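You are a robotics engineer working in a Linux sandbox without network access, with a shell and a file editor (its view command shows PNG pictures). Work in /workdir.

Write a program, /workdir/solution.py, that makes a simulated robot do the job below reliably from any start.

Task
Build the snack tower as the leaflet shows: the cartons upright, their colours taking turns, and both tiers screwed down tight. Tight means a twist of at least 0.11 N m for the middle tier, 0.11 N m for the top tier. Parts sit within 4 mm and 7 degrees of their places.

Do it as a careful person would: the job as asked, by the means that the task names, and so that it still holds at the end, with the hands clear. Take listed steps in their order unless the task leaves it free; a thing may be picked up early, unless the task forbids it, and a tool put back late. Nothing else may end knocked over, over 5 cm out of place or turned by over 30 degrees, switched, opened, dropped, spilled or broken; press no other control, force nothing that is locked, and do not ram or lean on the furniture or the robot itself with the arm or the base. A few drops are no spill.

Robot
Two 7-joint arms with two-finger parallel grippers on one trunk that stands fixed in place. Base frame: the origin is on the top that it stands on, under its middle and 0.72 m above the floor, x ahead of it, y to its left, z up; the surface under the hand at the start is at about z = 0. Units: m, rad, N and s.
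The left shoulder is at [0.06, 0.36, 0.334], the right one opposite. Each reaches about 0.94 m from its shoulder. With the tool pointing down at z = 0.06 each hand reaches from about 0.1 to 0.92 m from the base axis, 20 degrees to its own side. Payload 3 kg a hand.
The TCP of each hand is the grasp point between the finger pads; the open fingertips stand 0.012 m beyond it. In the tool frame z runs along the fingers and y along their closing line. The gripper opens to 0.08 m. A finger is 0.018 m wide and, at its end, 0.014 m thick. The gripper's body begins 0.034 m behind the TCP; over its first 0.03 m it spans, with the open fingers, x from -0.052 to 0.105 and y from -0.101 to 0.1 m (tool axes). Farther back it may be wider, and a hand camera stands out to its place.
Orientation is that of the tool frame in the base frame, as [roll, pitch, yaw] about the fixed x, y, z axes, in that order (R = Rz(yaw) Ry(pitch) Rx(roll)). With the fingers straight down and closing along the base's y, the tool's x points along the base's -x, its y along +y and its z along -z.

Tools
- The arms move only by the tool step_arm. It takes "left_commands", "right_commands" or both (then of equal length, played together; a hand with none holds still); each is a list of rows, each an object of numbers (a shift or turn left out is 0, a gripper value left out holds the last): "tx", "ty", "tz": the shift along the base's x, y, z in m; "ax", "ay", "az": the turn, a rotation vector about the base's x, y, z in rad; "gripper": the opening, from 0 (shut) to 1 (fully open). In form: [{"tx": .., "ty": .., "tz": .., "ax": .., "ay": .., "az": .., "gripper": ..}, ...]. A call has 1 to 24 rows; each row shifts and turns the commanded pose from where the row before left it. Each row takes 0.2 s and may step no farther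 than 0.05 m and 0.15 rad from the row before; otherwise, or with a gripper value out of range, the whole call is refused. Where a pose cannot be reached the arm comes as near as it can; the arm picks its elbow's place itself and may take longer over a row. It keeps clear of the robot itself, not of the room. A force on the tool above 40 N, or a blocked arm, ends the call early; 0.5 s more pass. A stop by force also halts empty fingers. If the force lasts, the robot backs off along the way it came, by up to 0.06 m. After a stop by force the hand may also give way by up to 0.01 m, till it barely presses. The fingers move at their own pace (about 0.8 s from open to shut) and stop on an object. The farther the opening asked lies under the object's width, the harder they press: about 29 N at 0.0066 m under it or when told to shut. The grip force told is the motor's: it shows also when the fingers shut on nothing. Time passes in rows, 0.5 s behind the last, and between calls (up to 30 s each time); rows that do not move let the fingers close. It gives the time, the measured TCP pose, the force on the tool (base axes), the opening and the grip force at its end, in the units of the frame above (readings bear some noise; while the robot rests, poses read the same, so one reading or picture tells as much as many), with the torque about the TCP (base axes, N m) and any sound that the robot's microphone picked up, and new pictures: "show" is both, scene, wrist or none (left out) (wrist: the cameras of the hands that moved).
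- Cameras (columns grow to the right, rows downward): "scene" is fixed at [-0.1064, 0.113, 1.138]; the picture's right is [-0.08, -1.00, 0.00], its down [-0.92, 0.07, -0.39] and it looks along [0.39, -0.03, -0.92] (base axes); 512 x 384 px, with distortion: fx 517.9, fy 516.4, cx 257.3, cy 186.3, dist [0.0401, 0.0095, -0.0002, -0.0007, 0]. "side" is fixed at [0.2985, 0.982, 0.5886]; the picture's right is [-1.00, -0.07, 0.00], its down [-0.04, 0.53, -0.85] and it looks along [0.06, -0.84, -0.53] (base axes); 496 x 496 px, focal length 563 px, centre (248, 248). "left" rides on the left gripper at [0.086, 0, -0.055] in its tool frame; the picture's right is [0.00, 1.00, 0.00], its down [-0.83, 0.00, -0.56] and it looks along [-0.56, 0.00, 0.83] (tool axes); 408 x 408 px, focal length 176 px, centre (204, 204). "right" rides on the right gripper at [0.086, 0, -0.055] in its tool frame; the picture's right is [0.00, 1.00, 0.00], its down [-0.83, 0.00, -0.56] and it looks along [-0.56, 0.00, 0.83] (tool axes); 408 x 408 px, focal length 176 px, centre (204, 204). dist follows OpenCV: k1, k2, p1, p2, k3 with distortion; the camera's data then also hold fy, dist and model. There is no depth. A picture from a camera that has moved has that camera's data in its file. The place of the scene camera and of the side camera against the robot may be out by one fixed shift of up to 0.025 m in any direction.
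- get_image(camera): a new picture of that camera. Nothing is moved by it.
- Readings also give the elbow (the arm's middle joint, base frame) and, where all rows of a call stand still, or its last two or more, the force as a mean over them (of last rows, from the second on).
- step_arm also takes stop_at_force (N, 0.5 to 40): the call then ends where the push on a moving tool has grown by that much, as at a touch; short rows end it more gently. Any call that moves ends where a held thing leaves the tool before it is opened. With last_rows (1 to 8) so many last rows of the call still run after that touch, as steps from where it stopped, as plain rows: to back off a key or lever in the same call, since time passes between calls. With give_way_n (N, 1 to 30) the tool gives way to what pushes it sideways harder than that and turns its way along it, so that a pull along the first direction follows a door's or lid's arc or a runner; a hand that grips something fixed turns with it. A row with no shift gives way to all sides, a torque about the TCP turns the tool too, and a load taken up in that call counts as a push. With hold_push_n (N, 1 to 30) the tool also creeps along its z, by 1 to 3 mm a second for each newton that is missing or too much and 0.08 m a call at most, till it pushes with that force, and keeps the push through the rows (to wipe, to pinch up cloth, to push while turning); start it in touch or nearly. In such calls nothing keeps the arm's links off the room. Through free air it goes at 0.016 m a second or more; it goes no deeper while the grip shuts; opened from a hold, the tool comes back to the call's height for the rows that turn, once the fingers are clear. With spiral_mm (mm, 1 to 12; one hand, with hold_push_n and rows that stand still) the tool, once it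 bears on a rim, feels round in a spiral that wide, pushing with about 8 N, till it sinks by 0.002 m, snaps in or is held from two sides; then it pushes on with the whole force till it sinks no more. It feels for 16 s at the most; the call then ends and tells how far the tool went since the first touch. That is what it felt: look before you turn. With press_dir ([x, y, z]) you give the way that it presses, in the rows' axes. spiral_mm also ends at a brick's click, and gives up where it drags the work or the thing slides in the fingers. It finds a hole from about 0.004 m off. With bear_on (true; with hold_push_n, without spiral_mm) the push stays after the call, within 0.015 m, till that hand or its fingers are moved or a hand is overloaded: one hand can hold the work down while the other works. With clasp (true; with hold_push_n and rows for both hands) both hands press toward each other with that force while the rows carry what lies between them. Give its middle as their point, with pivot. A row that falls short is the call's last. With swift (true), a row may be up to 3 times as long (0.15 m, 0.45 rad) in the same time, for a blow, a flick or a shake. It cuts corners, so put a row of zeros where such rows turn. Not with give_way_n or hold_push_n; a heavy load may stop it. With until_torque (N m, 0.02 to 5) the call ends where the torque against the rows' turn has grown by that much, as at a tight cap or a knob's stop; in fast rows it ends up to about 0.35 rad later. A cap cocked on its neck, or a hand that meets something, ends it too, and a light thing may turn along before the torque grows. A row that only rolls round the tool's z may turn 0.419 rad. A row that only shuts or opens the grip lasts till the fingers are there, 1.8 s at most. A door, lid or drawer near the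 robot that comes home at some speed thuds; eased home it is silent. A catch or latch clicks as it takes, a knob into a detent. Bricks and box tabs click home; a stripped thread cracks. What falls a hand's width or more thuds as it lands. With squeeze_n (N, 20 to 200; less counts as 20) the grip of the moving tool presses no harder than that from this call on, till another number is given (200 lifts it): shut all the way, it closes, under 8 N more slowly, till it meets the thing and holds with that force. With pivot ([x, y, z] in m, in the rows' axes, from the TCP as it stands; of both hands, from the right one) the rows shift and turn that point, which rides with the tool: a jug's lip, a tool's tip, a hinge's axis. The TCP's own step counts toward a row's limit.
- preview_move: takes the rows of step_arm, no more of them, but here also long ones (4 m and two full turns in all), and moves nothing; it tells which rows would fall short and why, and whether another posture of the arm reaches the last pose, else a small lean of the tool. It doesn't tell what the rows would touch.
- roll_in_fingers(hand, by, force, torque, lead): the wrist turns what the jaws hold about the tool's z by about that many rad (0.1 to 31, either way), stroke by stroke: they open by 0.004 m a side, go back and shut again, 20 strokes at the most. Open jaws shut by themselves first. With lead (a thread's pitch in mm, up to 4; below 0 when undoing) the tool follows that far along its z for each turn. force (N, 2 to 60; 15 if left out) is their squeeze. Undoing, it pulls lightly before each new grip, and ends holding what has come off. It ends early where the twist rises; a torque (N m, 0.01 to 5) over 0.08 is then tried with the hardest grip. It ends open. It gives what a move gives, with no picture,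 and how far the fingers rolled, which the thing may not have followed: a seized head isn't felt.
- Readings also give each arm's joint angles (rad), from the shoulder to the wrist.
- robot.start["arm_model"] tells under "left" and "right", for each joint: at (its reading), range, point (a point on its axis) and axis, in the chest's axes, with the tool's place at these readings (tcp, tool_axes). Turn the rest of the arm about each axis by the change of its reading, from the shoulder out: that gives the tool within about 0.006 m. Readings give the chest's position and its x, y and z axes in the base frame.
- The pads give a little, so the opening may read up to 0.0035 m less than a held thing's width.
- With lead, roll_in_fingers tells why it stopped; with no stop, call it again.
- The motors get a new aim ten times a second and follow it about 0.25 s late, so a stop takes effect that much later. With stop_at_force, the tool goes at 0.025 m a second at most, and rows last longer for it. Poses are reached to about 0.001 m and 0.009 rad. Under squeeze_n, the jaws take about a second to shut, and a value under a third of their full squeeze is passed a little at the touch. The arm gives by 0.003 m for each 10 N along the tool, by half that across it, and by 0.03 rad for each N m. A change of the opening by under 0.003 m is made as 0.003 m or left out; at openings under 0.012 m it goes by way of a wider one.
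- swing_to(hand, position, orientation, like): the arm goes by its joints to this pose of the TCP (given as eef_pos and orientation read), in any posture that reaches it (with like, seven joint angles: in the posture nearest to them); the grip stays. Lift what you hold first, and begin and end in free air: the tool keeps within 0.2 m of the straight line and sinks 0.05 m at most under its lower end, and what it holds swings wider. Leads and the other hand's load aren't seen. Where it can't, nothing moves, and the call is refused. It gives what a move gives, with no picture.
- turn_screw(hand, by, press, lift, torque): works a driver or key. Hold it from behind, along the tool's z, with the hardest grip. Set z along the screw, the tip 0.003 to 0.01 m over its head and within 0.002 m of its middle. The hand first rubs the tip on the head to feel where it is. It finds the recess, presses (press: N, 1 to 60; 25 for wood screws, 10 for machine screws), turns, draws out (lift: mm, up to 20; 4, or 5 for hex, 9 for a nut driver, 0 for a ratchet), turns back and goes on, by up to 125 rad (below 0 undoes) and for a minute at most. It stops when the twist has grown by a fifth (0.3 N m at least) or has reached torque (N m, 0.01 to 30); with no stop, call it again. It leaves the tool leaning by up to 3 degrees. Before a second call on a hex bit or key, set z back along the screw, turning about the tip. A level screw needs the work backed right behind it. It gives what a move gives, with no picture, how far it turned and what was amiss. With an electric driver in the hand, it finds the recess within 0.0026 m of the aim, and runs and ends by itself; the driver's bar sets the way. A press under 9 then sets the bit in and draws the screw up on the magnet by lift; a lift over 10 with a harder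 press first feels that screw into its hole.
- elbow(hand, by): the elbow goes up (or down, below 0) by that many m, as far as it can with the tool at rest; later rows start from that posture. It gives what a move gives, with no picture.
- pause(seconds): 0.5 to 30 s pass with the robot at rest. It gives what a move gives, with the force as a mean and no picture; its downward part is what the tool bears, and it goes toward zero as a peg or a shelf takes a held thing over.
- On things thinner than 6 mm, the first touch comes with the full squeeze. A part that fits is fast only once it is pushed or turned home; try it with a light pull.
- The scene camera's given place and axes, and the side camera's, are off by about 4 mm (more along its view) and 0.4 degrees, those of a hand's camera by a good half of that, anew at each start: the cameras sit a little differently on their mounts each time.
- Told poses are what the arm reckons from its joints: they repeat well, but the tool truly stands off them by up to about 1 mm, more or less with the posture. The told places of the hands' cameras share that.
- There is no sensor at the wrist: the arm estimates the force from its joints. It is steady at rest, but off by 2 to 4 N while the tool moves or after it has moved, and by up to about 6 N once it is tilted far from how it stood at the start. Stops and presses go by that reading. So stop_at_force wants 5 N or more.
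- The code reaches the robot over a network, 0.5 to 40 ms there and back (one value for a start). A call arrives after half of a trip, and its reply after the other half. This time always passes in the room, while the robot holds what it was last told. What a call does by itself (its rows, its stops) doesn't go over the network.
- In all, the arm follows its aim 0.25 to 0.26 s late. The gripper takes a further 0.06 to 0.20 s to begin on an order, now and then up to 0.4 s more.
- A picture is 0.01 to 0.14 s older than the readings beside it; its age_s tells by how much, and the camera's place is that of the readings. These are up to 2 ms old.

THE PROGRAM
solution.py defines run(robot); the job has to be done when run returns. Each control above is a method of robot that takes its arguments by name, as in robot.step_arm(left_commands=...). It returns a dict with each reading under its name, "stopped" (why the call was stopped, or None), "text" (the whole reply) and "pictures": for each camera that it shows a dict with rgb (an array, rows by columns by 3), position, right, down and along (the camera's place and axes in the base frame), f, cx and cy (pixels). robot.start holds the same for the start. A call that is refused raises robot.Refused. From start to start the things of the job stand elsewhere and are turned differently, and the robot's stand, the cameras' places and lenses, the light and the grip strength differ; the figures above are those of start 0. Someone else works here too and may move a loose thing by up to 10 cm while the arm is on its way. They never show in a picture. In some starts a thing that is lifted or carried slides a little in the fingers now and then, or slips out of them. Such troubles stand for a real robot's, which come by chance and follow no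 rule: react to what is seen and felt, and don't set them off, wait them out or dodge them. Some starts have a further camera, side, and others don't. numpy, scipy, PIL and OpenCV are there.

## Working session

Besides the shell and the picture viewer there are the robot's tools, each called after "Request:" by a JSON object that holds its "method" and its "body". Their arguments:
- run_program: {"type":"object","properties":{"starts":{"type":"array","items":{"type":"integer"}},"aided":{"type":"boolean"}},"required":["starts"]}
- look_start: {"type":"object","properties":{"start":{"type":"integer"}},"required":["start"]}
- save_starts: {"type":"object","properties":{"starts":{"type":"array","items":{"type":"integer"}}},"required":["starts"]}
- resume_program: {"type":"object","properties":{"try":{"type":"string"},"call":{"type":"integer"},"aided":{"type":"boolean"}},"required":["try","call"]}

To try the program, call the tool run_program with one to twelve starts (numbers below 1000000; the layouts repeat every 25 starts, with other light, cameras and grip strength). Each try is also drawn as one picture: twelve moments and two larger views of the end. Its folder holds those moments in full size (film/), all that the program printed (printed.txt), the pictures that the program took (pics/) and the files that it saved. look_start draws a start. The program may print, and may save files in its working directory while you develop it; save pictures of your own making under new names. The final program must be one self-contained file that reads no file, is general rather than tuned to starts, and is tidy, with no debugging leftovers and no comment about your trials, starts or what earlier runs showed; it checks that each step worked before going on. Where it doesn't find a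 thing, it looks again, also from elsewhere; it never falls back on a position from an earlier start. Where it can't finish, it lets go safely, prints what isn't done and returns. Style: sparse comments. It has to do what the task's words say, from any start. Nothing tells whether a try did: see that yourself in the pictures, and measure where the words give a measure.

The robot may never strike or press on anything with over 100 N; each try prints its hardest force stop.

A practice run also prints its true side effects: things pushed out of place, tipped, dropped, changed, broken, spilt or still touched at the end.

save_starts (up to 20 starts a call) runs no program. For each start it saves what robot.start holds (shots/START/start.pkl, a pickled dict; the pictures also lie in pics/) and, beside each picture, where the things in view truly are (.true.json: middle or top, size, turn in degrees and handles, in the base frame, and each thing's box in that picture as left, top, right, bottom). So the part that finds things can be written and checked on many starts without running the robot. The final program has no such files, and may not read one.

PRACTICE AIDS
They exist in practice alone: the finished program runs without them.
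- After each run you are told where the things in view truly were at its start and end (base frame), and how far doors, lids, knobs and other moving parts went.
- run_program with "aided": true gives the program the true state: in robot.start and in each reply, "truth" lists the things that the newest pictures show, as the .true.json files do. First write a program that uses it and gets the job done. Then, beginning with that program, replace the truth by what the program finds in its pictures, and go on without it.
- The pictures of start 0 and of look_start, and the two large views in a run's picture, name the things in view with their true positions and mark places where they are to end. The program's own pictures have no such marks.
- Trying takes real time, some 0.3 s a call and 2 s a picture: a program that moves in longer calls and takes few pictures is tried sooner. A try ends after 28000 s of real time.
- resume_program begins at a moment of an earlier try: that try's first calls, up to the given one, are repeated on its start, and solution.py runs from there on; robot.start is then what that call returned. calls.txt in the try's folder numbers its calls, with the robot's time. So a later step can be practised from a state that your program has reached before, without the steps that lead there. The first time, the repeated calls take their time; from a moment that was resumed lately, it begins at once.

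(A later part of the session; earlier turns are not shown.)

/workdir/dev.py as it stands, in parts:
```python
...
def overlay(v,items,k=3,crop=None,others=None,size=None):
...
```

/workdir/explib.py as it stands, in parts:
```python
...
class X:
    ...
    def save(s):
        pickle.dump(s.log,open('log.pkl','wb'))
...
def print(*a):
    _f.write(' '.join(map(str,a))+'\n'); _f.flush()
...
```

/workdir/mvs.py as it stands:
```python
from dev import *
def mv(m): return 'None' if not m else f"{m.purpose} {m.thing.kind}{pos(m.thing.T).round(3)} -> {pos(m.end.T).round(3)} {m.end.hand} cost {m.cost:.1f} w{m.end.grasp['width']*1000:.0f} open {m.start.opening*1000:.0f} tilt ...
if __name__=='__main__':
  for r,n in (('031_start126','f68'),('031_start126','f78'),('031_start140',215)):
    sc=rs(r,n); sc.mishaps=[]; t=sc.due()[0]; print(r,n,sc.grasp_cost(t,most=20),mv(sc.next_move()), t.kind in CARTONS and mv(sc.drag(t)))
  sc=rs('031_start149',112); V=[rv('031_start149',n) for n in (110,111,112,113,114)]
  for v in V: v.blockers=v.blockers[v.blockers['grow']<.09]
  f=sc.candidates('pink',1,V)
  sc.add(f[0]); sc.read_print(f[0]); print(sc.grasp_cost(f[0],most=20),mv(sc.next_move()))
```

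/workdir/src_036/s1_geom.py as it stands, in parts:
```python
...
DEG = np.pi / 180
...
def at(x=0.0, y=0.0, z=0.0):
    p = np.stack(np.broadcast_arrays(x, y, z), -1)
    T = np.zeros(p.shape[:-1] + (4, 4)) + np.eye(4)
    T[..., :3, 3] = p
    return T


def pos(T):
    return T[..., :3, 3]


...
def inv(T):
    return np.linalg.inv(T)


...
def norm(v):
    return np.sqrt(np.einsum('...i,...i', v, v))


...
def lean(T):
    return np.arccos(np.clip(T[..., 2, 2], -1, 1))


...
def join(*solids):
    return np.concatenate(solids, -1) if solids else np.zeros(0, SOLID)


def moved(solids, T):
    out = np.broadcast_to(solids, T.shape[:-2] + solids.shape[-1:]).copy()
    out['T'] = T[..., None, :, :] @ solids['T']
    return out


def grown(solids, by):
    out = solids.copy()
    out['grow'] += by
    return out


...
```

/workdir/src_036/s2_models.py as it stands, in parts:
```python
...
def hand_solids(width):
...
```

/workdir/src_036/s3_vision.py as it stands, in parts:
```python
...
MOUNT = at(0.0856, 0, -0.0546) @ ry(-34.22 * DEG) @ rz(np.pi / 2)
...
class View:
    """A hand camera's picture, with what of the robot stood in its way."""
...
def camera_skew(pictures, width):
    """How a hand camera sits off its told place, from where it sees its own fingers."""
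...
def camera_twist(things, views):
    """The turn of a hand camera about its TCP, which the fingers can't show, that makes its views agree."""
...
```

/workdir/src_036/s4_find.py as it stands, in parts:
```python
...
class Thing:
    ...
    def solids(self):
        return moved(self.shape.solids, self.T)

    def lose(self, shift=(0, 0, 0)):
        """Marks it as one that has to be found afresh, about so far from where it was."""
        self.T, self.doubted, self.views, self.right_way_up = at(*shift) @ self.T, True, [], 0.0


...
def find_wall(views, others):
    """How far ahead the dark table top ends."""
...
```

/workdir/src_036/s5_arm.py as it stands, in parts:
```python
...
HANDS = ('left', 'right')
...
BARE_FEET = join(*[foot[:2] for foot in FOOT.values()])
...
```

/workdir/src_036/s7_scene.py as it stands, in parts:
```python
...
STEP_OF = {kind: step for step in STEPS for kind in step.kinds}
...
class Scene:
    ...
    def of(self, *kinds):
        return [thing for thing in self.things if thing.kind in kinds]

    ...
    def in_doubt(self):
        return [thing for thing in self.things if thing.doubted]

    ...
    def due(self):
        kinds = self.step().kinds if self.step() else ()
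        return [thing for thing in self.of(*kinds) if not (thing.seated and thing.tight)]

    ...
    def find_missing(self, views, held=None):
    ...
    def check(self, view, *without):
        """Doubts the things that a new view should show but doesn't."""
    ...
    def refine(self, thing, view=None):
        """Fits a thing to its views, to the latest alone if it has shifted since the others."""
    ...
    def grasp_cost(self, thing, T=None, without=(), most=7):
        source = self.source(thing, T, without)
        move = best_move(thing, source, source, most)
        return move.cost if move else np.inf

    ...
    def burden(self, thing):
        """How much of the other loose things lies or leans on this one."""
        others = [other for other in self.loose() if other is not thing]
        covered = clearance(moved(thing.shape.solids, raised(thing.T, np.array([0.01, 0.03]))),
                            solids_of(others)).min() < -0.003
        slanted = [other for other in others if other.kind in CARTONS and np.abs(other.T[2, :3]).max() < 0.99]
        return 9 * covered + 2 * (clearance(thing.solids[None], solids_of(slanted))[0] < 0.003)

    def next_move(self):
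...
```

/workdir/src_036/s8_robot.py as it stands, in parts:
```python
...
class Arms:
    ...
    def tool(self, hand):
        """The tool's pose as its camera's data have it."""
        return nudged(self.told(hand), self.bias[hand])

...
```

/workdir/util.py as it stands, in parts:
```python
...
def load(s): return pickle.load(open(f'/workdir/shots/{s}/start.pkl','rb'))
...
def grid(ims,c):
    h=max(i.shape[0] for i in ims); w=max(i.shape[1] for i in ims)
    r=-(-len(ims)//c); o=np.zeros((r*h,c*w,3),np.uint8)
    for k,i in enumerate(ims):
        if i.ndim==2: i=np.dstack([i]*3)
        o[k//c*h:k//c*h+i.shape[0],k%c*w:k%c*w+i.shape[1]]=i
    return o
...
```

```bash
cd /workdir; md5sum solution.py; ls runs/036_start302/pics | grep png | tr '\n' ' '; echo; sed -n '160,215p' runs/036_start302/calls.txt | awk '{printf "%s %s %s| ", $1, $2, $4}'; echo; cat dev.py | head -70
```

```text
74abad179d4e30f4d7088173bf6729a4  solution.py
000_left.png 000_right.png 000_scene.png 000_side.png 002_left.png 003_right.png 006_left.png 007_right.png 009_left.png 010_right.png 012_left.png 013_right.png 016_left.png 017_right.png 019_left.png 020_right.png 027_right.png 030_right.png 036_right.png 039_right.png 041_right.png 045_right.png 050_right.png 055_left.png 058_left.png 064_left.png 069_left.png 071_left.png 075_left.png 080_left.png 085_right.png 088_right.png 094_right.png 096_right.png 099_right.png 102_right.png 107_right.png 109_right.png 113_right.png 115_right.png 121_right.png 123_right.png 126_right.png 129_right.png 133_right.png 138_left.png 141_left.png 146_left.png 150_left.png 152_left.png 155_left.png 160_left.png 163_left.png 166_left.png 171_left.png 175_left.png 177_left.png 180_left.png 185_left.png 191_right.png 194_right.png 200_right.png 206_right.png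 208_right.png 215_right.png 217_right.png 219_right.png 221_right.png 227_left.png 229_left.png 235_left.png 239_left.png 241_left.png 245_left.png 249_left.png 252_left.png 254_left.png 256_left.png 259_left.png 261_left.png 263_left.png 265_left.png 268_left.png 270_left.png 272_left.png 274_left.png 278_left.png 280_left.png 282_left.png 284_left.png 286_left.png 289_left.png 291_left.png 294_left.png 296_left.png 298_left.png 301_left.png 303_left.png 307_left.png 310_left.png 316_right.png 320_left.png 324_right.png 328_right.png 330_right.png 332_right.png 334_right.png 336_right.png 338_right.png 342_right.png 345_right.png 349_right.png 352_right.png 355_right.png 357_right.png 359_right.png 361_right.png 363_right.png 
160 241.6 get_image| 161 245.8 step_arm| 162 245.9 get_image| 163 248.7 step_arm| 164 249.6 step_arm| 165 251.9 step_arm| 166 253.1 step_arm| 167 254.6 swing_to| 168 254.6 get_image| 169 257.2 swing_to| 170 261.1 swing_to| 171 264.7 swing_to| 172 265.9 swing_to| 173 266.0 get_image| 174 270.8 step_arm| 175 270.8 get_image| 176 273.4 step_arm| 177 275.4 step_arm| 178 276.5 step_arm| 179 277.6 step_arm| 180 278.6 step_arm| 181 278.6 get_image| 182 283.8 swing_to| 183 283.9 get_image| 184 288.1 swing_to| 185 288.1 get_image| 186 289.4 swing_to| 187 289.4 get_image| 188 293.7 swing_to| 189 295.7 swing_to| 190 297.5 swing_to| 191 298.6 step_arm| 192 298.6 get_image| 193 302.8 step_arm| 194 302.9 get_image| 195 306.9 step_arm| 196 308.4 step_arm| 197 309.5 step_arm| 198 310.6 swing_to| 199 310.6 get_image| 200 314.9 swing_to| 201 319.0 swing_to| 202 320.6 swing_to| 203 320.6 get_image| 204 324.8 step_arm| 205 324.8 get_image| 206 326.2 step_arm| 207 327.5 step_arm| 208 327.6 get_image| 209 328.5 step_arm| 210 329.9 step_arm| 211 331.0 swing_to| 212 331.0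 get_image| 213 333.9 swing_to| 214 336.5 swing_to| 215 336.6 get_image| 
import glob, pickle, time, sys, os
from util import save, grid
exec(''.join(open(f).read() for f in sorted(glob.glob('/workdir/src/s[0-9]*.py'))))
np.set_printoptions(precision=4,suppress=True,linewidth=170)
def tool_of(st,h):
    T=at(*st[h+'_eef_pos']); T[:3,:3]=Rotation.from_euler('xyz',st[h+'_orientation']).as_matrix(); return T
def logviews(path,cal=True):
    out=[]; L=[l for l in pickle.load(open(path+'/log.pkl','rb')) if l['cam'] in('left','right')]
    f=path+'/skew.pkl'
    if not os.path.exists(f): pickle.dump({h:camera_skew([l['pic'] for l in L if l['cam']==h][:6],.08) for h in set(l['cam'] for l in L)},open(f,'wb'))
    sk=pickle.load(open(f,'rb'))
    for l in L:
        h=l['cam']; st=l['state']; o='left' if h=='right' else 'right'
        B=moved(grown(hand_solids(st[h+'_width'])[:6],.002),tool_of(st,h))
        if 'arm_solids' in globals(): B=join(B,arm_solids(o,np.array([st[o+'_joint angles']]),hand_solids(st[o+'_width']))[0])
        v=View(l['pic'],B,sk[h] if cal else np.eye(4)); v.hand=h; v.log=l; v.width=st[h+'_width']; v.skew=sk[h]; out.append(v)
    return out
def orthos(V,z,res=.002,x=(.8,0),y=(.8,-.85)):
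    X,Y=np.meshgrid(np.arange(x[0],x[1],-res),np.arange(y[0],y[1],-res),indexing='ij'); P=np.stack([X,Y,X*0+z],-1); A=[]
    for v in V:
        px,d=v.project(P); im=lookup(v.rgb,px); im[~v.shows(px)|((px[...,1]>245)&(np.abs(px[...,0]-204)>60))|(d<.05)]=np.nan; A.append(im)
    A=np.sort(np.array(A),0); n=(~np.isnan(A)).sum(0)
    return np.nan_to_num(np.take_along_axis(A,(n//2)[None].clip(0,len(V)-1),0)[0]).clip(0,255).astype(np.uint8)
def overlay(v,items,k=3,crop=None,others=None,size=None):
    im=cv2.resize(np.clip(v.rgb,0,255).astype(np.uint8),None,fx=k,fy=k,interpolation=cv2.INTER_CUBIC); P=[]
    for sh,T in items:
        e=open_edges(v,sh,T,join() if others is None else others,most=2000)
        for p,pl in zip(e['pixel'],e['plain']):
            cv2.circle(im,tuple(np.round(((p+.5)*k-.5)*8).astype(int)),5 if k<3 else 8,(0,160,255) if pl else (0,255,0),-1,cv2.LINE_AA,3); P.append(p)
    if crop and P:
        P=np.array(P); c=(P.min(0)+P.max(0))/2; r=np.ptp(P,axis=0).max()/2+crop
        a=np.maximum((c-r)*k,0).astype(int); b=((c+r)*k).astype(int); im=im[a[1]:b[1],a[0]:b[0]]
    if size: s=size/max(im.shape[:2]); im=cv2.resize(im,None,fx=s,fy=s,interpolation=cv2.INTER_AREA if s<1 else cv2.INTER_LINEAR)
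    return im
def backp(v,u,w,z):
    d=axes(v.T)@np.r_[(np.array([u,w])-v.centre)/v.f,1]; o=pos(v.T); return o+d*(z-o[2])/d[2]
def tri(*obs):
    A=np.zeros((3,3));b=np.zeros(3)
    for v,u,w in obs:
        d=unit(axes(v.T)@np.r_[(np.array([u,w])-v.centre)/v.f,1]); M=np.eye(3)-np.outer(d,d); A+=M; b+=M@pos(v.T)
    return np.linalg.solve(A,b)
SURVEYS={**{s:f'runs/004_start{s}' for s in range(4)},**{s:f'runs/005_start{s}' for s in(4,5,6,7,9,10,11)},**{s:f'runs/006_start{s}' for s in(8,12,13,14,15,16,17,18,19,20,21,23)}}
def rv(run,n):
    d=pickle.load(open(f'/workdir/runs/{run}/v{n}.pkl','rb')); v=View(d['pic'],d['blockers'],d['skew']); v.n=n; v.state=d['state']; v.hand=d['hand']; return v
def rs(run,tag):
    d=pickle.load(open(f'/workdir/runs/{run}/{tag if isinstance(tag,str) else "s%d"%tag}.pkl','rb')); sc=Scene(); sc.mishaps=d['mishaps']; sc.far_edge=d.get('far_edge',.735); C={}; sc.held=None
    for t in d['things']:
        th=Thing.__new__(Thing); th.__dict__.update(t); th.shape=SHAPES[t['kind']]; th.tight|=th.kind not in TIERS
        for n in t['views']:
            if n not in C: C[n]=rv(run,n); C[n].T=C[n].tool@MOUNT@d['skew'][C[n].hand]
        th.views=[C[n] for n in t['views']]; sc.things.append(th)
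        if t['held']: sc.held=th
    sc.d=d; return sc
def show(run,ns,name='a',k=2,size=None,c=3,marks=True):
    ims=[]
    for n in ns:
        v=rv(run,n); sc=rs(run,n) if os.path.exists(f'/workdir/runs/{run}/s{n}.pkl') else Scene()
        ims.append(overlay(v,[(t.shape,t.T) for t in sc.things if t.shape.radius<.15 and (marks is True or t.kind in marks)],k,others=sc.solids() if sc.things else None,size=size))
    save(name,grid(ims,min(c,len(ims))))
def plan_view(sc,k=600):
    im=np.full((int(.72*k),int(1.4*k),3),255,np.uint8); P=lambda p:np.stack([(.75-p[...,1])*k,(.72-p[...,0])*k],-1).astype(np.int32)
    C=dict(red=(200,0,0),teal=(0,130,130),pink=(255,100,200),yellow=(220,190,0),lollipop=(255,100,0),hoop=(120,0,180))
    for h in HANDS: cv2.circle(im,tuple(P(pos(SHOULDER[h]))),int(.097*k),(0,0,0))
    for y in (sc.left_edge(),sc.left_edge()-TABLE_WIDTH): cv2.line(im,tuple(P(np.array([0,y]))),tuple(P(np.array([.72,y]))),(0,0,0))
    for t in sorted(sc.things,key=lambda t:t.T[2,3]):
        if t.kind in('leaflet','side table'): continue
        for o in t.solids:
            pts=apply(o['T'],(np.stack(mesh(*[[-1,1]]*3),1) if not o['round'] else np.vstack([around(16)[:,:3,0]+UP,around(16)[:,:3,0]-UP]))*(o['half']+o['grow']))
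            cv2.polylines(im,[cv2.convexHull(P(pts))],True,C.get(t.kind,(150,150,150)),1+(t.kind in C))
        if t.kind in CARTONS: cv2.arrowedLine(im,tuple(P(pos(t.T))),tuple(P(pos(t.T@at(z=.035)))),C[t.kind],tipLength=.3)
```

```bash
cd /workdir && cat > pv.py <<'EOF'
import sys,glob,cv2,numpy as np
run=sys.argv[1]; ims=[]
for n in sys.argv[2:]:
    f=glob.glob(f'/workdir/runs/{run}/pics/{int(n):03d}_*.png')[0]; im=cv2.imread(f); cv2.putText(im,n,(4,18),0,.6,(0,255,255),2); ims.append(im)
c=4 if len(ims)>6 else 3
while len(ims)%c: ims.append(0*ims[0])
cv2.imwrite('/workdir/v/a.png',np.vstack([np.hstack(ims[i:i+c]) for i in range(0,len(ims),c)]))
EOF
python pv.py 036_start302 200 206 208 215 217 219 221 249
```

```text
(no output)
```

View /workdir/v/a.png

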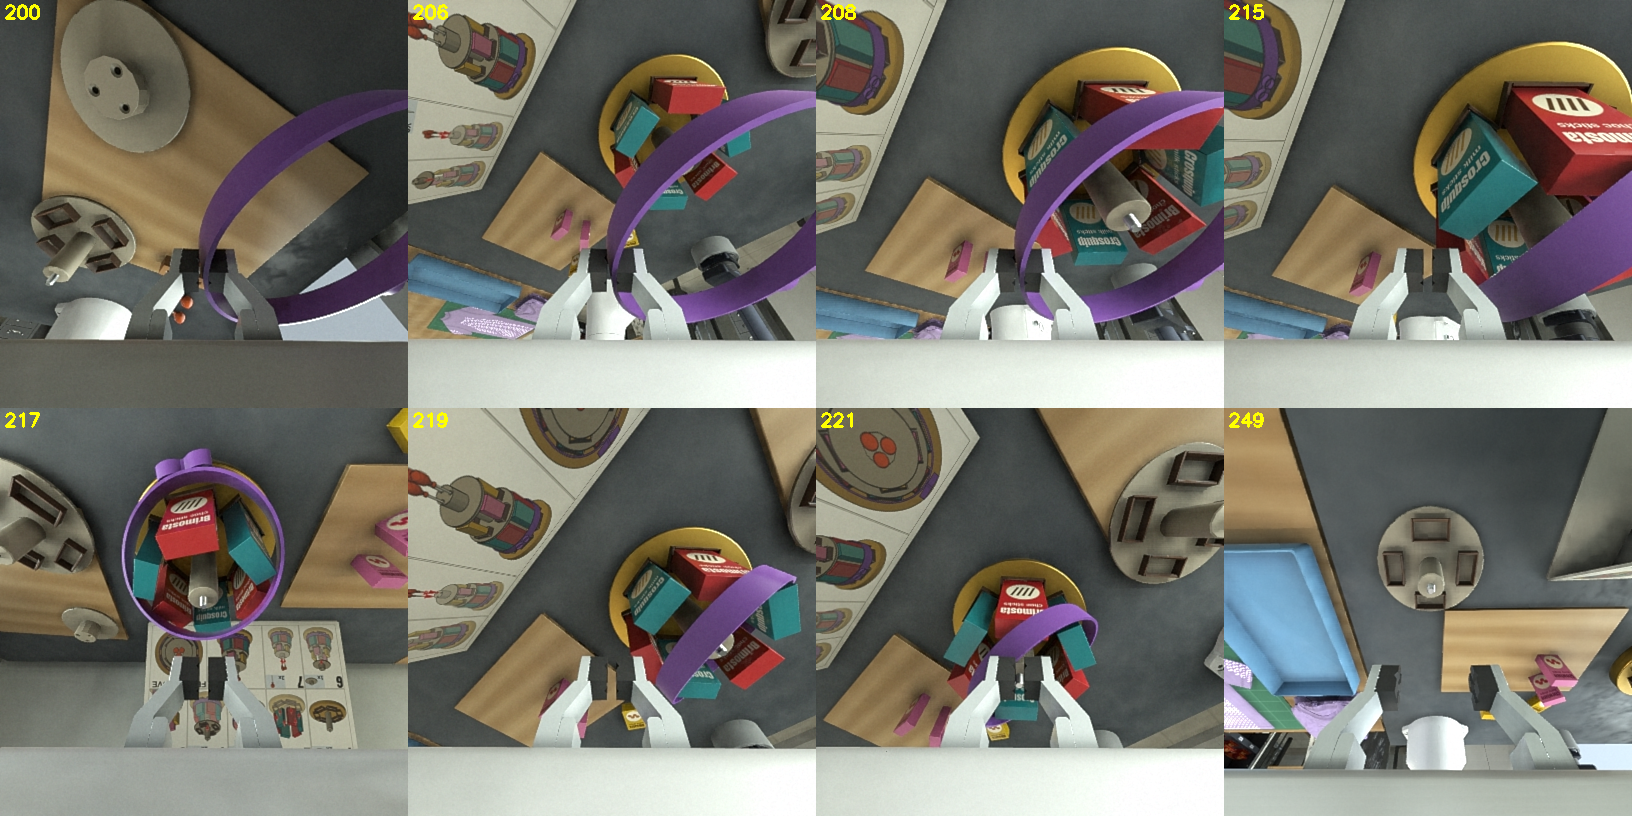

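```bash
cd /workdir && sed -n 1,262p src/s7*
```

```text
# ---------------------------------------------------------------- the scene and what to do next

COUNTS = {'base': 1, 'hoop': 1, 'middle': 1, 'top': 1, 'holder': 1, 'parts board': 1, 'carton board': 1,
          'leaflet': 1, 'teal': 3, 'red': 3, 'pink': 2, 'yellow': 2, 'lollipop': 3, 'side table': 1}
# The parts of a step, what carries them, their seats on it, and how far above a seat they enter and are let go.
Step = namedtuple('Step', 'kinds carrier seats entry release')
STEPS = (Step(('red', 'teal'), 'base', raised(BASE_POCKETS, BIG[2] / 2), POCKET_DEPTH, 0.0),
         Step(('hoop',), 'base', around(6) @ at(z=0.032) @ rz(np.pi), 0.076, 0.0745),
         Step(('middle',), 'base', at(z=[BASE_SEAT]), SCREW, 0.0045),
         Step(('pink', 'yellow'), 'middle', raised(MIDDLE_POCKETS, SMALL[2] / 2), POCKET_DEPTH, 0.0),
         Step(('top',), 'middle', at(z=[MIDDLE_SEAT]), SCREW, 0.0045),
         Step(('lollipop',), 'top', raised(HOLES, STICK - HOLE_DEPTH), HOLE_DEPTH, 0.007))
STEP_OF = {kind: step for step in STEPS for kind in step.kinds}
FLOORS = {'base': 0.0, 'middle': BASE_SEAT, 'top': BASE_SEAT + MIDDLE_SEAT}


def merged(things):
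    """One shape of several things, in the frame of the first."""
    shape, edges, count = Shape(things[0].shape.solids), [], 0
    for thing in things:
        T, e = inv(things[0].T) @ thing.T, thing.shape.edges.copy()
        e['p'], e['owner'] = apply(T, e['p']), e['owner'] + count
        for name in ('tangent', 'a', 'b'):
            e[name] = e[name] @ axes(T).T
        edges.append(e)
        count += len(thing.shape.solids)
    shape.solids, shape.edges = moved(solids_of(things), inv(things[0].T)), np.concatenate(edges)
    shape.radius = norm(shape.edges['p']).max() + HEAD
    return shape


class Scene:
    def __init__(self):
        self.things, self.mishaps, self.dead_ends, self.far_edge = [], [], [], None

    def of(self, *kinds):
        return [thing for thing in self.things if thing.kind in kinds]

    def tower(self):
        return self.of('base') + [thing for thing in self.things if thing.seated]

    def shut_in(self):
        """The parts that a tier keeps in their places."""
        floors = [STEP_OF[tier.kind].carrier for tier in self.of(*TIERS) if tier.seated]
        return [thing for thing in self.of('hoop', *CARTONS) if thing.seated and STEP_OF[thing.kind].carrier in floors]

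    def loose(self, kinds=STEP_OF):
        return [thing for thing in self.of(*kinds) if not thing.seated and not thing.doubted]

    def in_doubt(self):
        return [thing for thing in self.things if thing.doubted]

    def missing(self):
        counts = {kind: count - sum(not thing.doubted for thing in self.of(kind)) for kind, count in COUNTS.items()}
        return {kind: count for kind, count in counts.items() if count}

    def undone(self, kind):
        return COUNTS[kind] - sum(thing.seated and thing.tight for thing in self.of(kind))

    def step(self):
        return next((step for step in STEPS if any(map(self.undone, step.kinds))), None)

    def due(self):
        kinds = self.step().kinds if self.step() else ()
        return [thing for thing in self.of(*kinds) if not (thing.seated and thing.tight)]

    def start_afresh(self):
        self.mishaps, self.dead_ends = [], []
        for thing in self.things:
            thing.times_set_aside = 0
        for thing in self.due():
            thing.lose()

    def solids(self, *without):
        return solids_of([thing for thing in self.things if thing not in without and not thing.doubted])

    def left_edge(self):
        if self.of('side table'):
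            return self.of('side table')[0].T[1, 3]
        ys = [thing.T[1, 3] for thing in self.things]
        return (max(ys) + min(ys) + TABLE_WIDTH) / 2

    def obstacles(self, *without):
        """What a hand has to keep clear of; lollipops in their holes give way a little."""
        things = [grown(thing.solids, -0.003 * (thing.seated and thing.kind == 'lollipop'))
                  for thing in self.things if thing not in without]
        return join(room_solids(self.far_edge, self.left_edge()), *things)

    def outlying(self, T):
        """How far a pose is beyond the part of the table that the hands reach well."""
        x, y = T[0, 3], self.left_edge() - T[1, 3]
        return max(0.16 - x, 0, x - self.far_edge + 0.12) + max(0.08 - y, 0, y - TABLE_WIDTH + 0.12)

    def ground(self, points):
        height = np.zeros(points.shape[:-1])
        for board in self.of('parts board', 'carton board'):
            local = np.abs((points - pos(board.T)) @ axes(board.T))
            height = np.maximum(height, BOARD * (local < board.shape.solids['half'][0])[..., :2].all(-1))
        return height

    # Keeping up with the pictures

    def candidates(self, kind, wanted, views):
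        others, height = self.solids(), 0.07 * (1 + sum(thing.kind in FLOORS for thing in self.tower()))
        if kind in CARTONS or kind == 'lollipop':
            return find_painted(kind, wanted, views, others, max(height, 0.14), self.free_seats(kind))
        if kind == 'hoop':
            return [find_hoop(views, others, self.free_seats(kind))]
        return [(find_round if kind in FLOORS else find_straight)(kind, views, others)]

    def find_missing(self, views, held=None):
        if len(self.tower()) > 1 and any(thing.doubted and thing.kind in FLOORS for thing in self.tower()):
            self.find_tower(views, outline_matches('base', views, join(), 0, [0], count=1)[0] @ around(60))
        for kind, wanted in self.missing().items():
            for thing in self.candidates(kind, wanted, views):
                if thing.quality > (0.45 if thing.shape.radius < 0.15 else 0.25):
                    self.add(thing)
        for thing in [thing for kind in STEP_OF for thing in self.loose([kind]) if thing is not held]:
            self.read_print(thing)
            self.try_seat(thing)

    def add(self, thing):
        """Takes in a thing that was found, in place of the nearest one of its kind that was in doubt."""
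        stale = [old for old in self.of(thing.kind) if old.doubted]
        if old := min(stale, key=lambda old: norm(pos(old.T - thing.T)), default=None):
            self.things.remove(old)
            thing.times_set_aside = old.times_set_aside
            if norm(pos(old.T - thing.T)) < 0.005:
                thing.false_alarms, thing.turned, thing.tight = old.false_alarms + 1, old.turned, old.tight
            for board in self.of('parts board') * (thing.kind == 'holder'):
                T = level(thing.T) @ inv(level(old.T)) @ board.T
                board.T = fit_pose(board.shape, T, thing.views, self.solids(board), (6, 4, 2.5), weight=LEVEL)[0]
        self.things.append(thing)

    def read_print(self, thing):
        if thing.kind in CARTONS:
            evidence = print_evidence(thing, thing.views, self.solids(thing)) + thing.right_way_up
            thing.T, thing.right_way_up = thing.T @ ry(np.pi * (evidence < 0)), min(abs(evidence), 0.15)

    def find_tower(self, views, guesses):
        tower = self.tower()
        shape, others = merged(tower), self.solids(*tower)
        views = best_views(views, pos(guesses[0]), 3)
        T = max((fit_pose(shape, T, views, others, (4, 2), weight=LEVEL) for T in guesses), key=lambda fit: fit[1])[0]
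        T, quality = fit_pose(shape, T, views, others, weight=LEVEL)
        if quality > 0.45:
            self.set_pose(tower[0], T)
            for thing in tower:
                thing.doubted, thing.views = False, list(views)

    def settle_tier(self, tier, view):
        """Finds how a tier and the tower under it are turned after the screwing."""
        seat = STEP_OF[tier.kind].seats[0]
        tier.seated, tier.views, tier.T = False, [view], self.carrier(tier.kind).T @ seat
        self.find_tower([view], self.of('base')[0].T @ rz(np.arange(-40, 11, 5) * DEG))
        for _ in range(2):
            tier.T = with_best_heading(tier)
            self.refine(tier, view)
        tier.seated, tier.T = True, placed(level(tier.T), pos(self.carrier(tier.kind).T @ seat))
        tier.tight = tier.tight and not tier.doubted

    def check(self, view, *without):
        """Doubts the things that a new view should show but doesn't."""
        for thing in self.things:
            lost = thing.doubted and not thing.views
            out_of_range = thing.shape.radius > 0.15 or norm(pos(thing.T - view.T)) > 0.38
            if lost or out_of_range or thing in (*without, *self.shut_in()):
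                continue
            others = solids_of([other for other in self.things if other is not thing])
            if edge_count(view, thing, others) > 0.2 * len(thing.shape.edges):
                quality = quality_at(thing.shape, thing.T, view, others)
                in_shade = (thing.seated and not thing.doubted
                            and outline_share(thing.shape, thing.T, view, others) > 0.18)
                thing.false_alarms += thing.doubted and quality >= 0.55
                thing.doubted = quality < (0.55 if thing.doubted else 0.3 / 2 ** thing.false_alarms) and not in_shade
                thing.views = thing.views[-5:] + [view] * (quality > 0.45)

    def shows_tower(self, view):
        tower = self.tower()
        return quality_at(merged(tower), tower[0].T, view, self.solids(*tower)) > 0.27

    def resting_poses(self, thing, views):
        """A thing's pose put down on what is close under it; at a board's edge that is either of two levels."""
        main, ray = thing.solids[:1 + (thing.kind in FLOORS)], unit(pos(thing.T - views[-1].T))
        floors = np.unique(self.ground(pos(thing.T) + 0.008 * around(4)[:, :3, 0]))
        gaps = (main['T'][:, 2, 3] - extent(main, UP[None, None])[:, 0]).min() - floors
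        gap = min([*gaps] + [off[2] for off in pos(thing.T - self.free_seats(thing.kind)) if norm(off) < 0.008],
                  key=abs)
        if len(gaps) > 1 and len(views) > 2 and abs(gap) < 0.005 and ray[2] < -0.5:
            return at(*np.outer(ray / ray[2], -gaps)) @ thing.T
        return [raised(thing.T, -gap)] if abs(gap) < 0.0035 else []

    def stick_down(self, T):
        """A lying lollipop's pose with its stick on the ground, if it is nearly so."""
        along = np.linspace(0.025, STICK, 9)
        stick = apply(T, np.outer(-along, UP))
        angle = ((stick[:, 2] - self.ground(stick) - 0.0018) / along).min()
        return nudged(T, np.r_[0, 0, 0, angle * unit(cross(T[:3, 2], UP))]) if abs(angle) < 0.14 and lean(T) > 1 else T

    def refine(self, thing, view=None):
        """Fits a thing to its views, to the latest alone if it has shifted since the others."""
        def fit(views, windows):
            if thing in self.tower():
                prior = raised(thing.T, FLOORS[thing.kind] - thing.T[2, 3])
                return fit_pose(thing.shape, thing.T, views, others, windows, prior, LEVEL)
            poses, spin = self.resting_poses(thing, views), 0.05
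            if thing.kind == 'lollipop':
                poses, spin = map(self.stick_down, poses), (0.012, 0.012, 0.05)
            fits = [fit_pose(thing.shape, T, views, others, windows, T, spread_of((0.02, 0.02, 0.0005), spin))
                    for T in poses]
            fits = fits or [fit_pose(thing.shape, thing.T, views, others, windows, thing.T, spread_of(0.005, 0.1))]
            return max(fits, key=lambda found: found[1])

        others = self.solids(thing)
        if view:
            shown, facing = edge_count(view, thing, others), edge_count(view, thing, join())
            if shown < max(20, 0.07 * len(thing.shape.edges)):
                return
            T, quality = fit([view], (7, 4, 2.5, 1.5))
            if shown < 0.7 * facing and 0.15 < quality < 0.55:
                return
            least = 0.53 if thing.kind == 'lollipop' and lean(T) > 1 and not thing.false_alarms else 0.4
            thing.doubted = quality < least and not (thing.seated and self.shows_tower(view))
            if quality < least:
                return
            thing.views = [old for old in thing.views if old is not view][-3:] + [view]
            if differ(T, thing.T, 0.0025, 0.08):
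                common = fit(thing.views, (4, 2.5, 1.5))[0]
                if fit_pose(thing.shape, common, [view], others, (1.5,),
                            weight=spread_of(0.0003, 0.005))[1] > quality - 0.07:
                    T = common
                else:
                    thing.views = [view]
            self.set_pose(thing, T)
        T, thing.quality = fit(thing.views, (2.5, 1.5, 1.5))
        self.set_pose(thing, T)
        if thing.kind == 'hoop':
            thing.T = with_best_heading(thing)

    def set_pose(self, thing, T):
        if thing in self.tower():
            shift = raised(level(T), FLOORS[thing.kind] - T[2, 3]) @ inv(thing.T)
            for part in self.tower():
                part.T = shift @ part.T
        else:
            thing.T = level(T) if thing.kind not in CARTONS and lean(T) < 2 * DEG else T

    # Seats

    def carrier(self, kind):
        return self.of(STEP_OF[kind].carrier)[0]

    def free_seats(self, kind):
        """The seats that a kind of part may take next: colours take turns, and the bow goes before a red carton."""
        step = STEP_OF.get(kind)
        if not step or not any(thing.kind == step.carrier for thing in self.tower()):
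            return np.zeros((0, 4, 4))
        seats = self.carrier(kind).T @ step.seats
        free = np.ones(len(seats), bool)
        for thing in self.tower():
```

```bash
cd /workdir && cat runs/036_start302/pics/217_right.json; echo; grep -n "class View" -A42 src/s3*; grep -n "def hoop_grasps" -B1 -A16 src/s6*; sed -n 322,346p src/s4*; grep -n "^class Thing" -A26 src/s*.py | cut -d- -f3-; grep -n "HOOP_\(RADIUS\|GAP\).* = \|^CANT" src/*.py
```

```text
{"position": [0.2119, -0.094, 0.2402], "right": [-0.0036, 1.0, 0.0003], "down": [0.6556, 0.0022, 0.7551], "along": [0.7551, 0.0028, -0.6556], "f": 175.7, "cx": 204.0, "cy": 204.0, "age_s": 0.05}
21:class View:
22-    """A hand camera's picture, with what of the robot stood in its way."""
23-
24-    def __init__(self, picture, blockers, skew=np.eye(4)):
25-        rgb = np.asarray(picture['rgb'], np.float32)
26-        pale = (np.ptp(rgb, axis=2) < 0.16 * rgb.max(2)) & (rgb.max(2) < 245)
27-        cast = rgb[pale].mean(0) if pale.sum() > 300 else np.ones(3, np.float32)
28-        self.rgb = rgb * np.clip(cast.mean() / cast, 0.95, 1.05)
29-        told = at(*picture['position'])
30-        told[:3, :3] = Rotation.from_matrix(np.array([picture[k] for k in ('right', 'down', 'along')]).T).as_matrix()
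31-        self.T, self.tool = told @ skew, told @ inv(MOUNT)
32-        self.f, self.centre = picture['f'], np.array([picture['cx'], picture['cy']]) - 0.5
33-        self.blockers, self.last_row = blockers, BODY_ROW
34-
35-    def project(self, points):
36-        local = (points - pos(self.T)) @ axes(self.T)
37-        depth = np.maximum(local[..., 2], 1e-4)
38-        return local[..., :2] * (self.f / depth)[..., None] + self.centre, depth
39-
40-    def shows(self, pixels, margin=3):
41-        return ((pixels > margin) & (pixels < np.array([self.rgb.shape[1] - 1, self.last_row]) - margin)).all(-1)
42-
43-
44-def open_edges(view, shape, T, others, most=160):
45-    """The edge samples of a posed shape that a view shows."""
46-    e, R, eye = shape.edges, axes(T).T, pos(view.T)
47-    p = apply(T, e['p'])
48-    facing_a, facing_b = dot(e['a'] @ R, unit(p - eye)), dot(e['b'] @ R, unit(p - eye))
49-    inner = (facing_a < -0.12) & (facing_b < -0.12)
50-    index = np.flatnonzero((inner | (facing_a * facing_b <= 0)) & view.shows(view.project(p)[0]))
51-    index = index[np.linspace(0, len(index) - 1, min(len(index), most)).astype(int)]
52-    e, p, inner = e[index], p[index], inner[index]
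53-    tangent = e['tangent'] @ R
54-    ray = p - eye - tangent * dot(p - eye, tangent)[:, None]
55-    normal = unit(cross(tangent, ray))
56-    normal[dot(normal, (e['a'] + e['b']) @ R) < 0] *= -1
57-    k = np.minimum(e['radius'] / np.maximum(norm(ray), 1e-6), 1)[:, None]
58-    normal = normal * np.sqrt(1 - k * k) - k * unit(ray)
59-    p = p + normal * e['radius'][:, None]
60-    pixel, depth = view.project(p)
61-
62-    sight = unit(pos(T) - eye)
63-    others = join(others, view.blockers)
38-
39:def hoop_grasps():
40-    yaw, pitch, flip = mesh(np.arange(-150, 151, 15) * DEG, np.arange(-30, 31, 15) * DEG, [0, np.pi])
41-    T = rz(yaw) @ at(0, HOOP_RADIUS, 0.014) @ ry(pitch) @ rz(flip) @ FROM_PAD
42-    return grasp_rows('hoop', T, 0.002, 4 * np.abs(pitch) + 1.5 * np.abs(np.cos(3 * yaw)) + 0.5 * np.abs(np.sin(yaw)))
43-
44-
45-def dipped(T, tool, hoop, angle):
46-    """A pose turned about its own origin so that the hoop's side away from the tool goes down."""
47-    return nudged(T, np.r_[0, 0, 0, angle * unit(cross(hoop[:3, 2], pos(hoop - tool)))])
48-
49-
50-def lollipop_grasps(T, ground, others):
51-    """By the head or by the stick; fingers that come askew open wider and turn it as they shut, which needs room."""
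52-    def from_above(spot, lowest):
53-        yaw, pitch, low = mesh(np.arange(0, 360, 6) * DEG, np.arange(-60, 61, 10) * DEG, lowest)
54-        rise = 0.009 * (np.cos(pitch) + np.abs(np.sin(pitch))) + low
55-        G = inv(T) @ at(*spot) @ at(z=rise) @ rz(yaw) @ ry(pitch) @ FROM_PAD
            if thing.quality > 0.3 and clearance(thing.solids[None], solids_of(found))[0] > -0.004:
                found.append(thing)
                taken = join(ball(seed, 0.008), grown(thing.solids, 0.002))
        carve(volume, corner, taken)
    return sorted(found, key=lambda thing: -thing.quality)[:wanted]


def find_hoop(views, others, seats):
    """The hoop lying flat, on its seat, or at any slant along a circle through three spots of its paint."""
    found = [find_round('hoop', views, others)]
    if found[0].quality < 0.6:
        volume, corner = paint_volume('purple', views, others, 0.16)
        spots = np.vstack([np.argwhere(volume > 0.2), np.zeros((1, 3))]) * CELL + corner
        a, b, c = spots[np.random.default_rng(0).integers(len(spots), size=(3, 6000))]
        u, v, n = a - c, b - c, cross(a - c, b - c)
        centres = c + cross(dot(u, u)[:, None] * v - dot(v, v)[:, None] * u, n) / (2 * dot(n, n)[:, None] + 1e-12)
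        n = unit(n * np.sign(n[:, 2:]))
        tilts = rz(np.arctan2(n[:, 1], n[:, 0])) @ ry(np.arccos(np.minimum(n[:, 2], 1)))
        poses = at(*centres.T) @ tilts @ at(z=-HOOP_HEIGHT / 2)
        ring = (around(30)[:, None, :3, 0] * HOOP_RADIUS + np.outer([0.2, 0.8], UP) * HOOP_HEIGHT).reshape(-1, 3)
        scores = in_volume(volume, corner, apply(poses, ring)).mean(1)
        found += [fit_round('hoop', T, views, others, LOOSE) for T in [*seats[:1], *poses[np.argsort(-scores)[:3]]]]
    return max(found, key=lambda thing: thing.quality)


src/s4_find.py:13:class Thing:
    def __init__(self, kind, T, quality=1.0, views=()):
        self.kind, self.shape, self.T, self.quality = kind, SHAPES[kind], T, quality
        self.views, self.doubted, self.seated, self.tight = list(views), False, False, kind not in TIERS
        self.right_way_up, self.turned, self.times_set_aside, self.false_alarms = 0.0, 0.0, 0, 0

    @property
    def solids(self):
        return moved(self.shape.solids, self.T)

    def lose(self, shift=(0, 0, 0)):
        """Marks it as one that has to be found afresh, about so far from where it was."""
        self.T, self.doubted, self.views, self.right_way_up = at(*shift) @ self.T, True, [], 0.0


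def solids_of(things):
    return join(*[thing.solids for thing in things])


def edge_count(view, thing, others):
    return len(open_edges(view, thing.shape, thing.T, others, len(thing.shape.edges))['p'])


def quality_at(shape, T, view, others):
    return fit_pose(shape, T, [view], others, (4, 2), weight=spread_of(0.001, 0.03))[1]


src/s2_models.py:115:HOOP_RADIUS, HOOP_HEIGHT = 0.080, 0.022
src/s6_plan.py:125:HOOP_GAP, CANT = 0.005, 14 * DEG
```

```bash
cd /workdir && cat > rec.py <<'EOF'
from dev import *
import json
def pic(run,n):
    f=glob.glob(f'/workdir/runs/{run}/pics/{n:03d}_*.json')[0]; d=json.load(open(f)); d['rgb']=cv2.imread(f[:-4]+'png')[...,::-1].copy(); d['hand']=f.split('_')[-1][:-5]; return d
def pview(run,n,w,skew):
    p=pic(run,n); v=View(p,join(),skew[p['hand']]); v.blockers=join(moved(grown(hand_solids(w)[:6],.002),v.tool),BARE_FEET); v.n=n; v.hand=p['hand']; return v
def first_scene(run):
    ns=sorted(int(os.path.basename(f)[:3]) for f in glob.glob(f'/workdir/runs/{run}/pics/*.json'))[4:]
    ns=[n for n in sorted(set(int(os.path.basename(f).split('_')[0]) for f in glob.glob(f'/workdir/runs/{run}/pics/*.json'))) if n][:12]
    skew={h:camera_skew([pic(run,n) for n in ns if pic(run,n)['hand']==h],.08) for h in HANDS}
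    V=[pview(run,n,.08,skew) for n in ns]; sc=Scene(); sc.find_missing(V)
    small=[t for t in sc.things if t.shape.radius<.15]
    for h in HANDS*2:
        W=[v for v in V if v.hand==h]; skew[h]=inv(MOUNT)@camera_twist(small,W)@MOUNT@skew[h]
        for v in W: v.T=v.tool@MOUNT@skew[h]
    for t in small: sc.refine(t)
    sc.find_missing(V); sc.far_edge=find_wall(V,sc.solids()); return sc,skew
EOF
cat > t1.py <<'EOF'
from rec import *
from mvs import mv
run='036_start302'; sc,skew=first_scene(run)
b=sc.of('base')[0]; seats=b.T@STEP_OF['red'].seats
P={'red':[(.361,-.036),(.381,-.136),(.284,-.108)],'teal':[(.325,-.153),(.303,-.049),(.403,-.082)]}
for k in P:
    for t,p in zip(sc.of(k),P[k]):
        t.T=seats[norm(pos(seats)[:,:2]-p).argmin()]; t.seated=True; t.views=[]; print(k,pos(t.T),p)
for t in sc.things: t.views=[]
h=sc.of('hoop')[0]; h.T=at(*pos(b.T))@at(z=.02); h.lose()
pickle.dump(dict(things=[dict({k:v for k,v in vars(t).items() if k not in('views','shape')},views=[],held=False) for t in sc.things],skew=skew,hold=None,grasp=None,hand='right',mishaps=[],far_edge=sc.far_edge),open(f'runs/{run}/r181.pkl','wb'))
V=[]
for n in (215,217,219,221):
    v=pview(run,n,.005,skew); sc.check(v); V.append(v); print(n,[(t.kind,pos(t.T).round(3)) for t in sc.in_doubt()])
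sc.find_missing(V[1:])
for t in sc.of('hoop','red','teal'): print(t.kind,pos(t.T),lean(t.T)/DEG,t.quality,t.seated,t.doubted)
save('a',grid([overlay(v,[(t.shape,t.T) for t in sc.of('hoop','red','teal')],2,others=sc.solids()) for v in V[1:3]],2))
if sc.due(): print(mv(sc.next_move()))
h=sc.of('hoop')[0]; print('hoop grasp',sc.grasp_cost(h,most=20),[sc.burden(t) for t in sc.due()],[sc.grasp_cost(t,most=20) for t in sc.due()])
EOF
OMP_NUM_THREADS=1 python t1.py
```

```text
red [ 0.3632 -0.036   0.064 ] (0.361, -0.036)
red [ 0.3853 -0.1393  0.064 ] (0.381, -0.136)
red [ 0.2847 -0.1068  0.064 ] (0.284, -0.108)
teal [ 0.3256 -0.1521  0.064 ] (0.325, -0.153)
teal [ 0.3035 -0.0488  0.064 ] (0.303, -0.049)
teal [ 0.404  -0.0813  0.064 ] (0.403, -0.082)
215 [('hoop', array([ 0.344, -0.094,  0.02 ])), ('teal', array([ 0.304, -0.049,  0.064])), ('red', array([ 0.385, -0.139,  0.064])), ('red', array([ 0.285, -0.107,  0.064]))]
217 [('hoop', array([ 0.344, -0.094,  0.02 ])), ('teal', array([ 0.304, -0.049,  0.064])), ('red', array([ 0.385, -0.139,  0.064])), ('red', array([ 0.285, -0.107,  0.064]))]
219 [('hoop', array([ 0.344, -0.094,  0.02 ])), ('teal', array([ 0.304, -0.049,  0.064])), ('red', array([ 0.385, -0.139,  0.064])), ('red', array([ 0.285, -0.107,  0.064]))]
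221 [('hoop', array([ 0.344, -0.094,  0.02 ])), ('teal', array([ 0.304, -0.049,  0.064])), ('red', array([ 0.385, -0.139,  0.064])), ('red', array([ 0.285, -0.107,  0.064]))]
teal [ 0.3256 -0.1521  0.064 ] 0.0 0.8363740738876357 True False
teal [ 0.404  -0.0813  0.064 ] 0.0 0.8195353196239543 True False
red [ 0.3632 -0.036   0.064 ] 0.0 0.8224859114607159 True False
hoop [ 0.3245 -0.0977  0.0754] 39.48206173914803 0.7248082384947606 False False
teal [ 0.3035 -0.0488  0.064 ] 0.0 0.46942317 True False
red [ 0.2847 -0.1068  0.064 ] 0.0 0.5116513 True False
red [ 0.3812 -0.1344  0.0609] 4.420870352747415 0.4629988 False False
aside middle[ 0.316 -0.317  0.007] -> [0.54 0.37 0.  ] left cost 1.2 w30 open 46 tilt 0 z 0.0614 q [ 1.2  0.9 -0.   1.4  0.   0.8  1.9]
hoop grasp inf [np.int64(9)] [inf]
```

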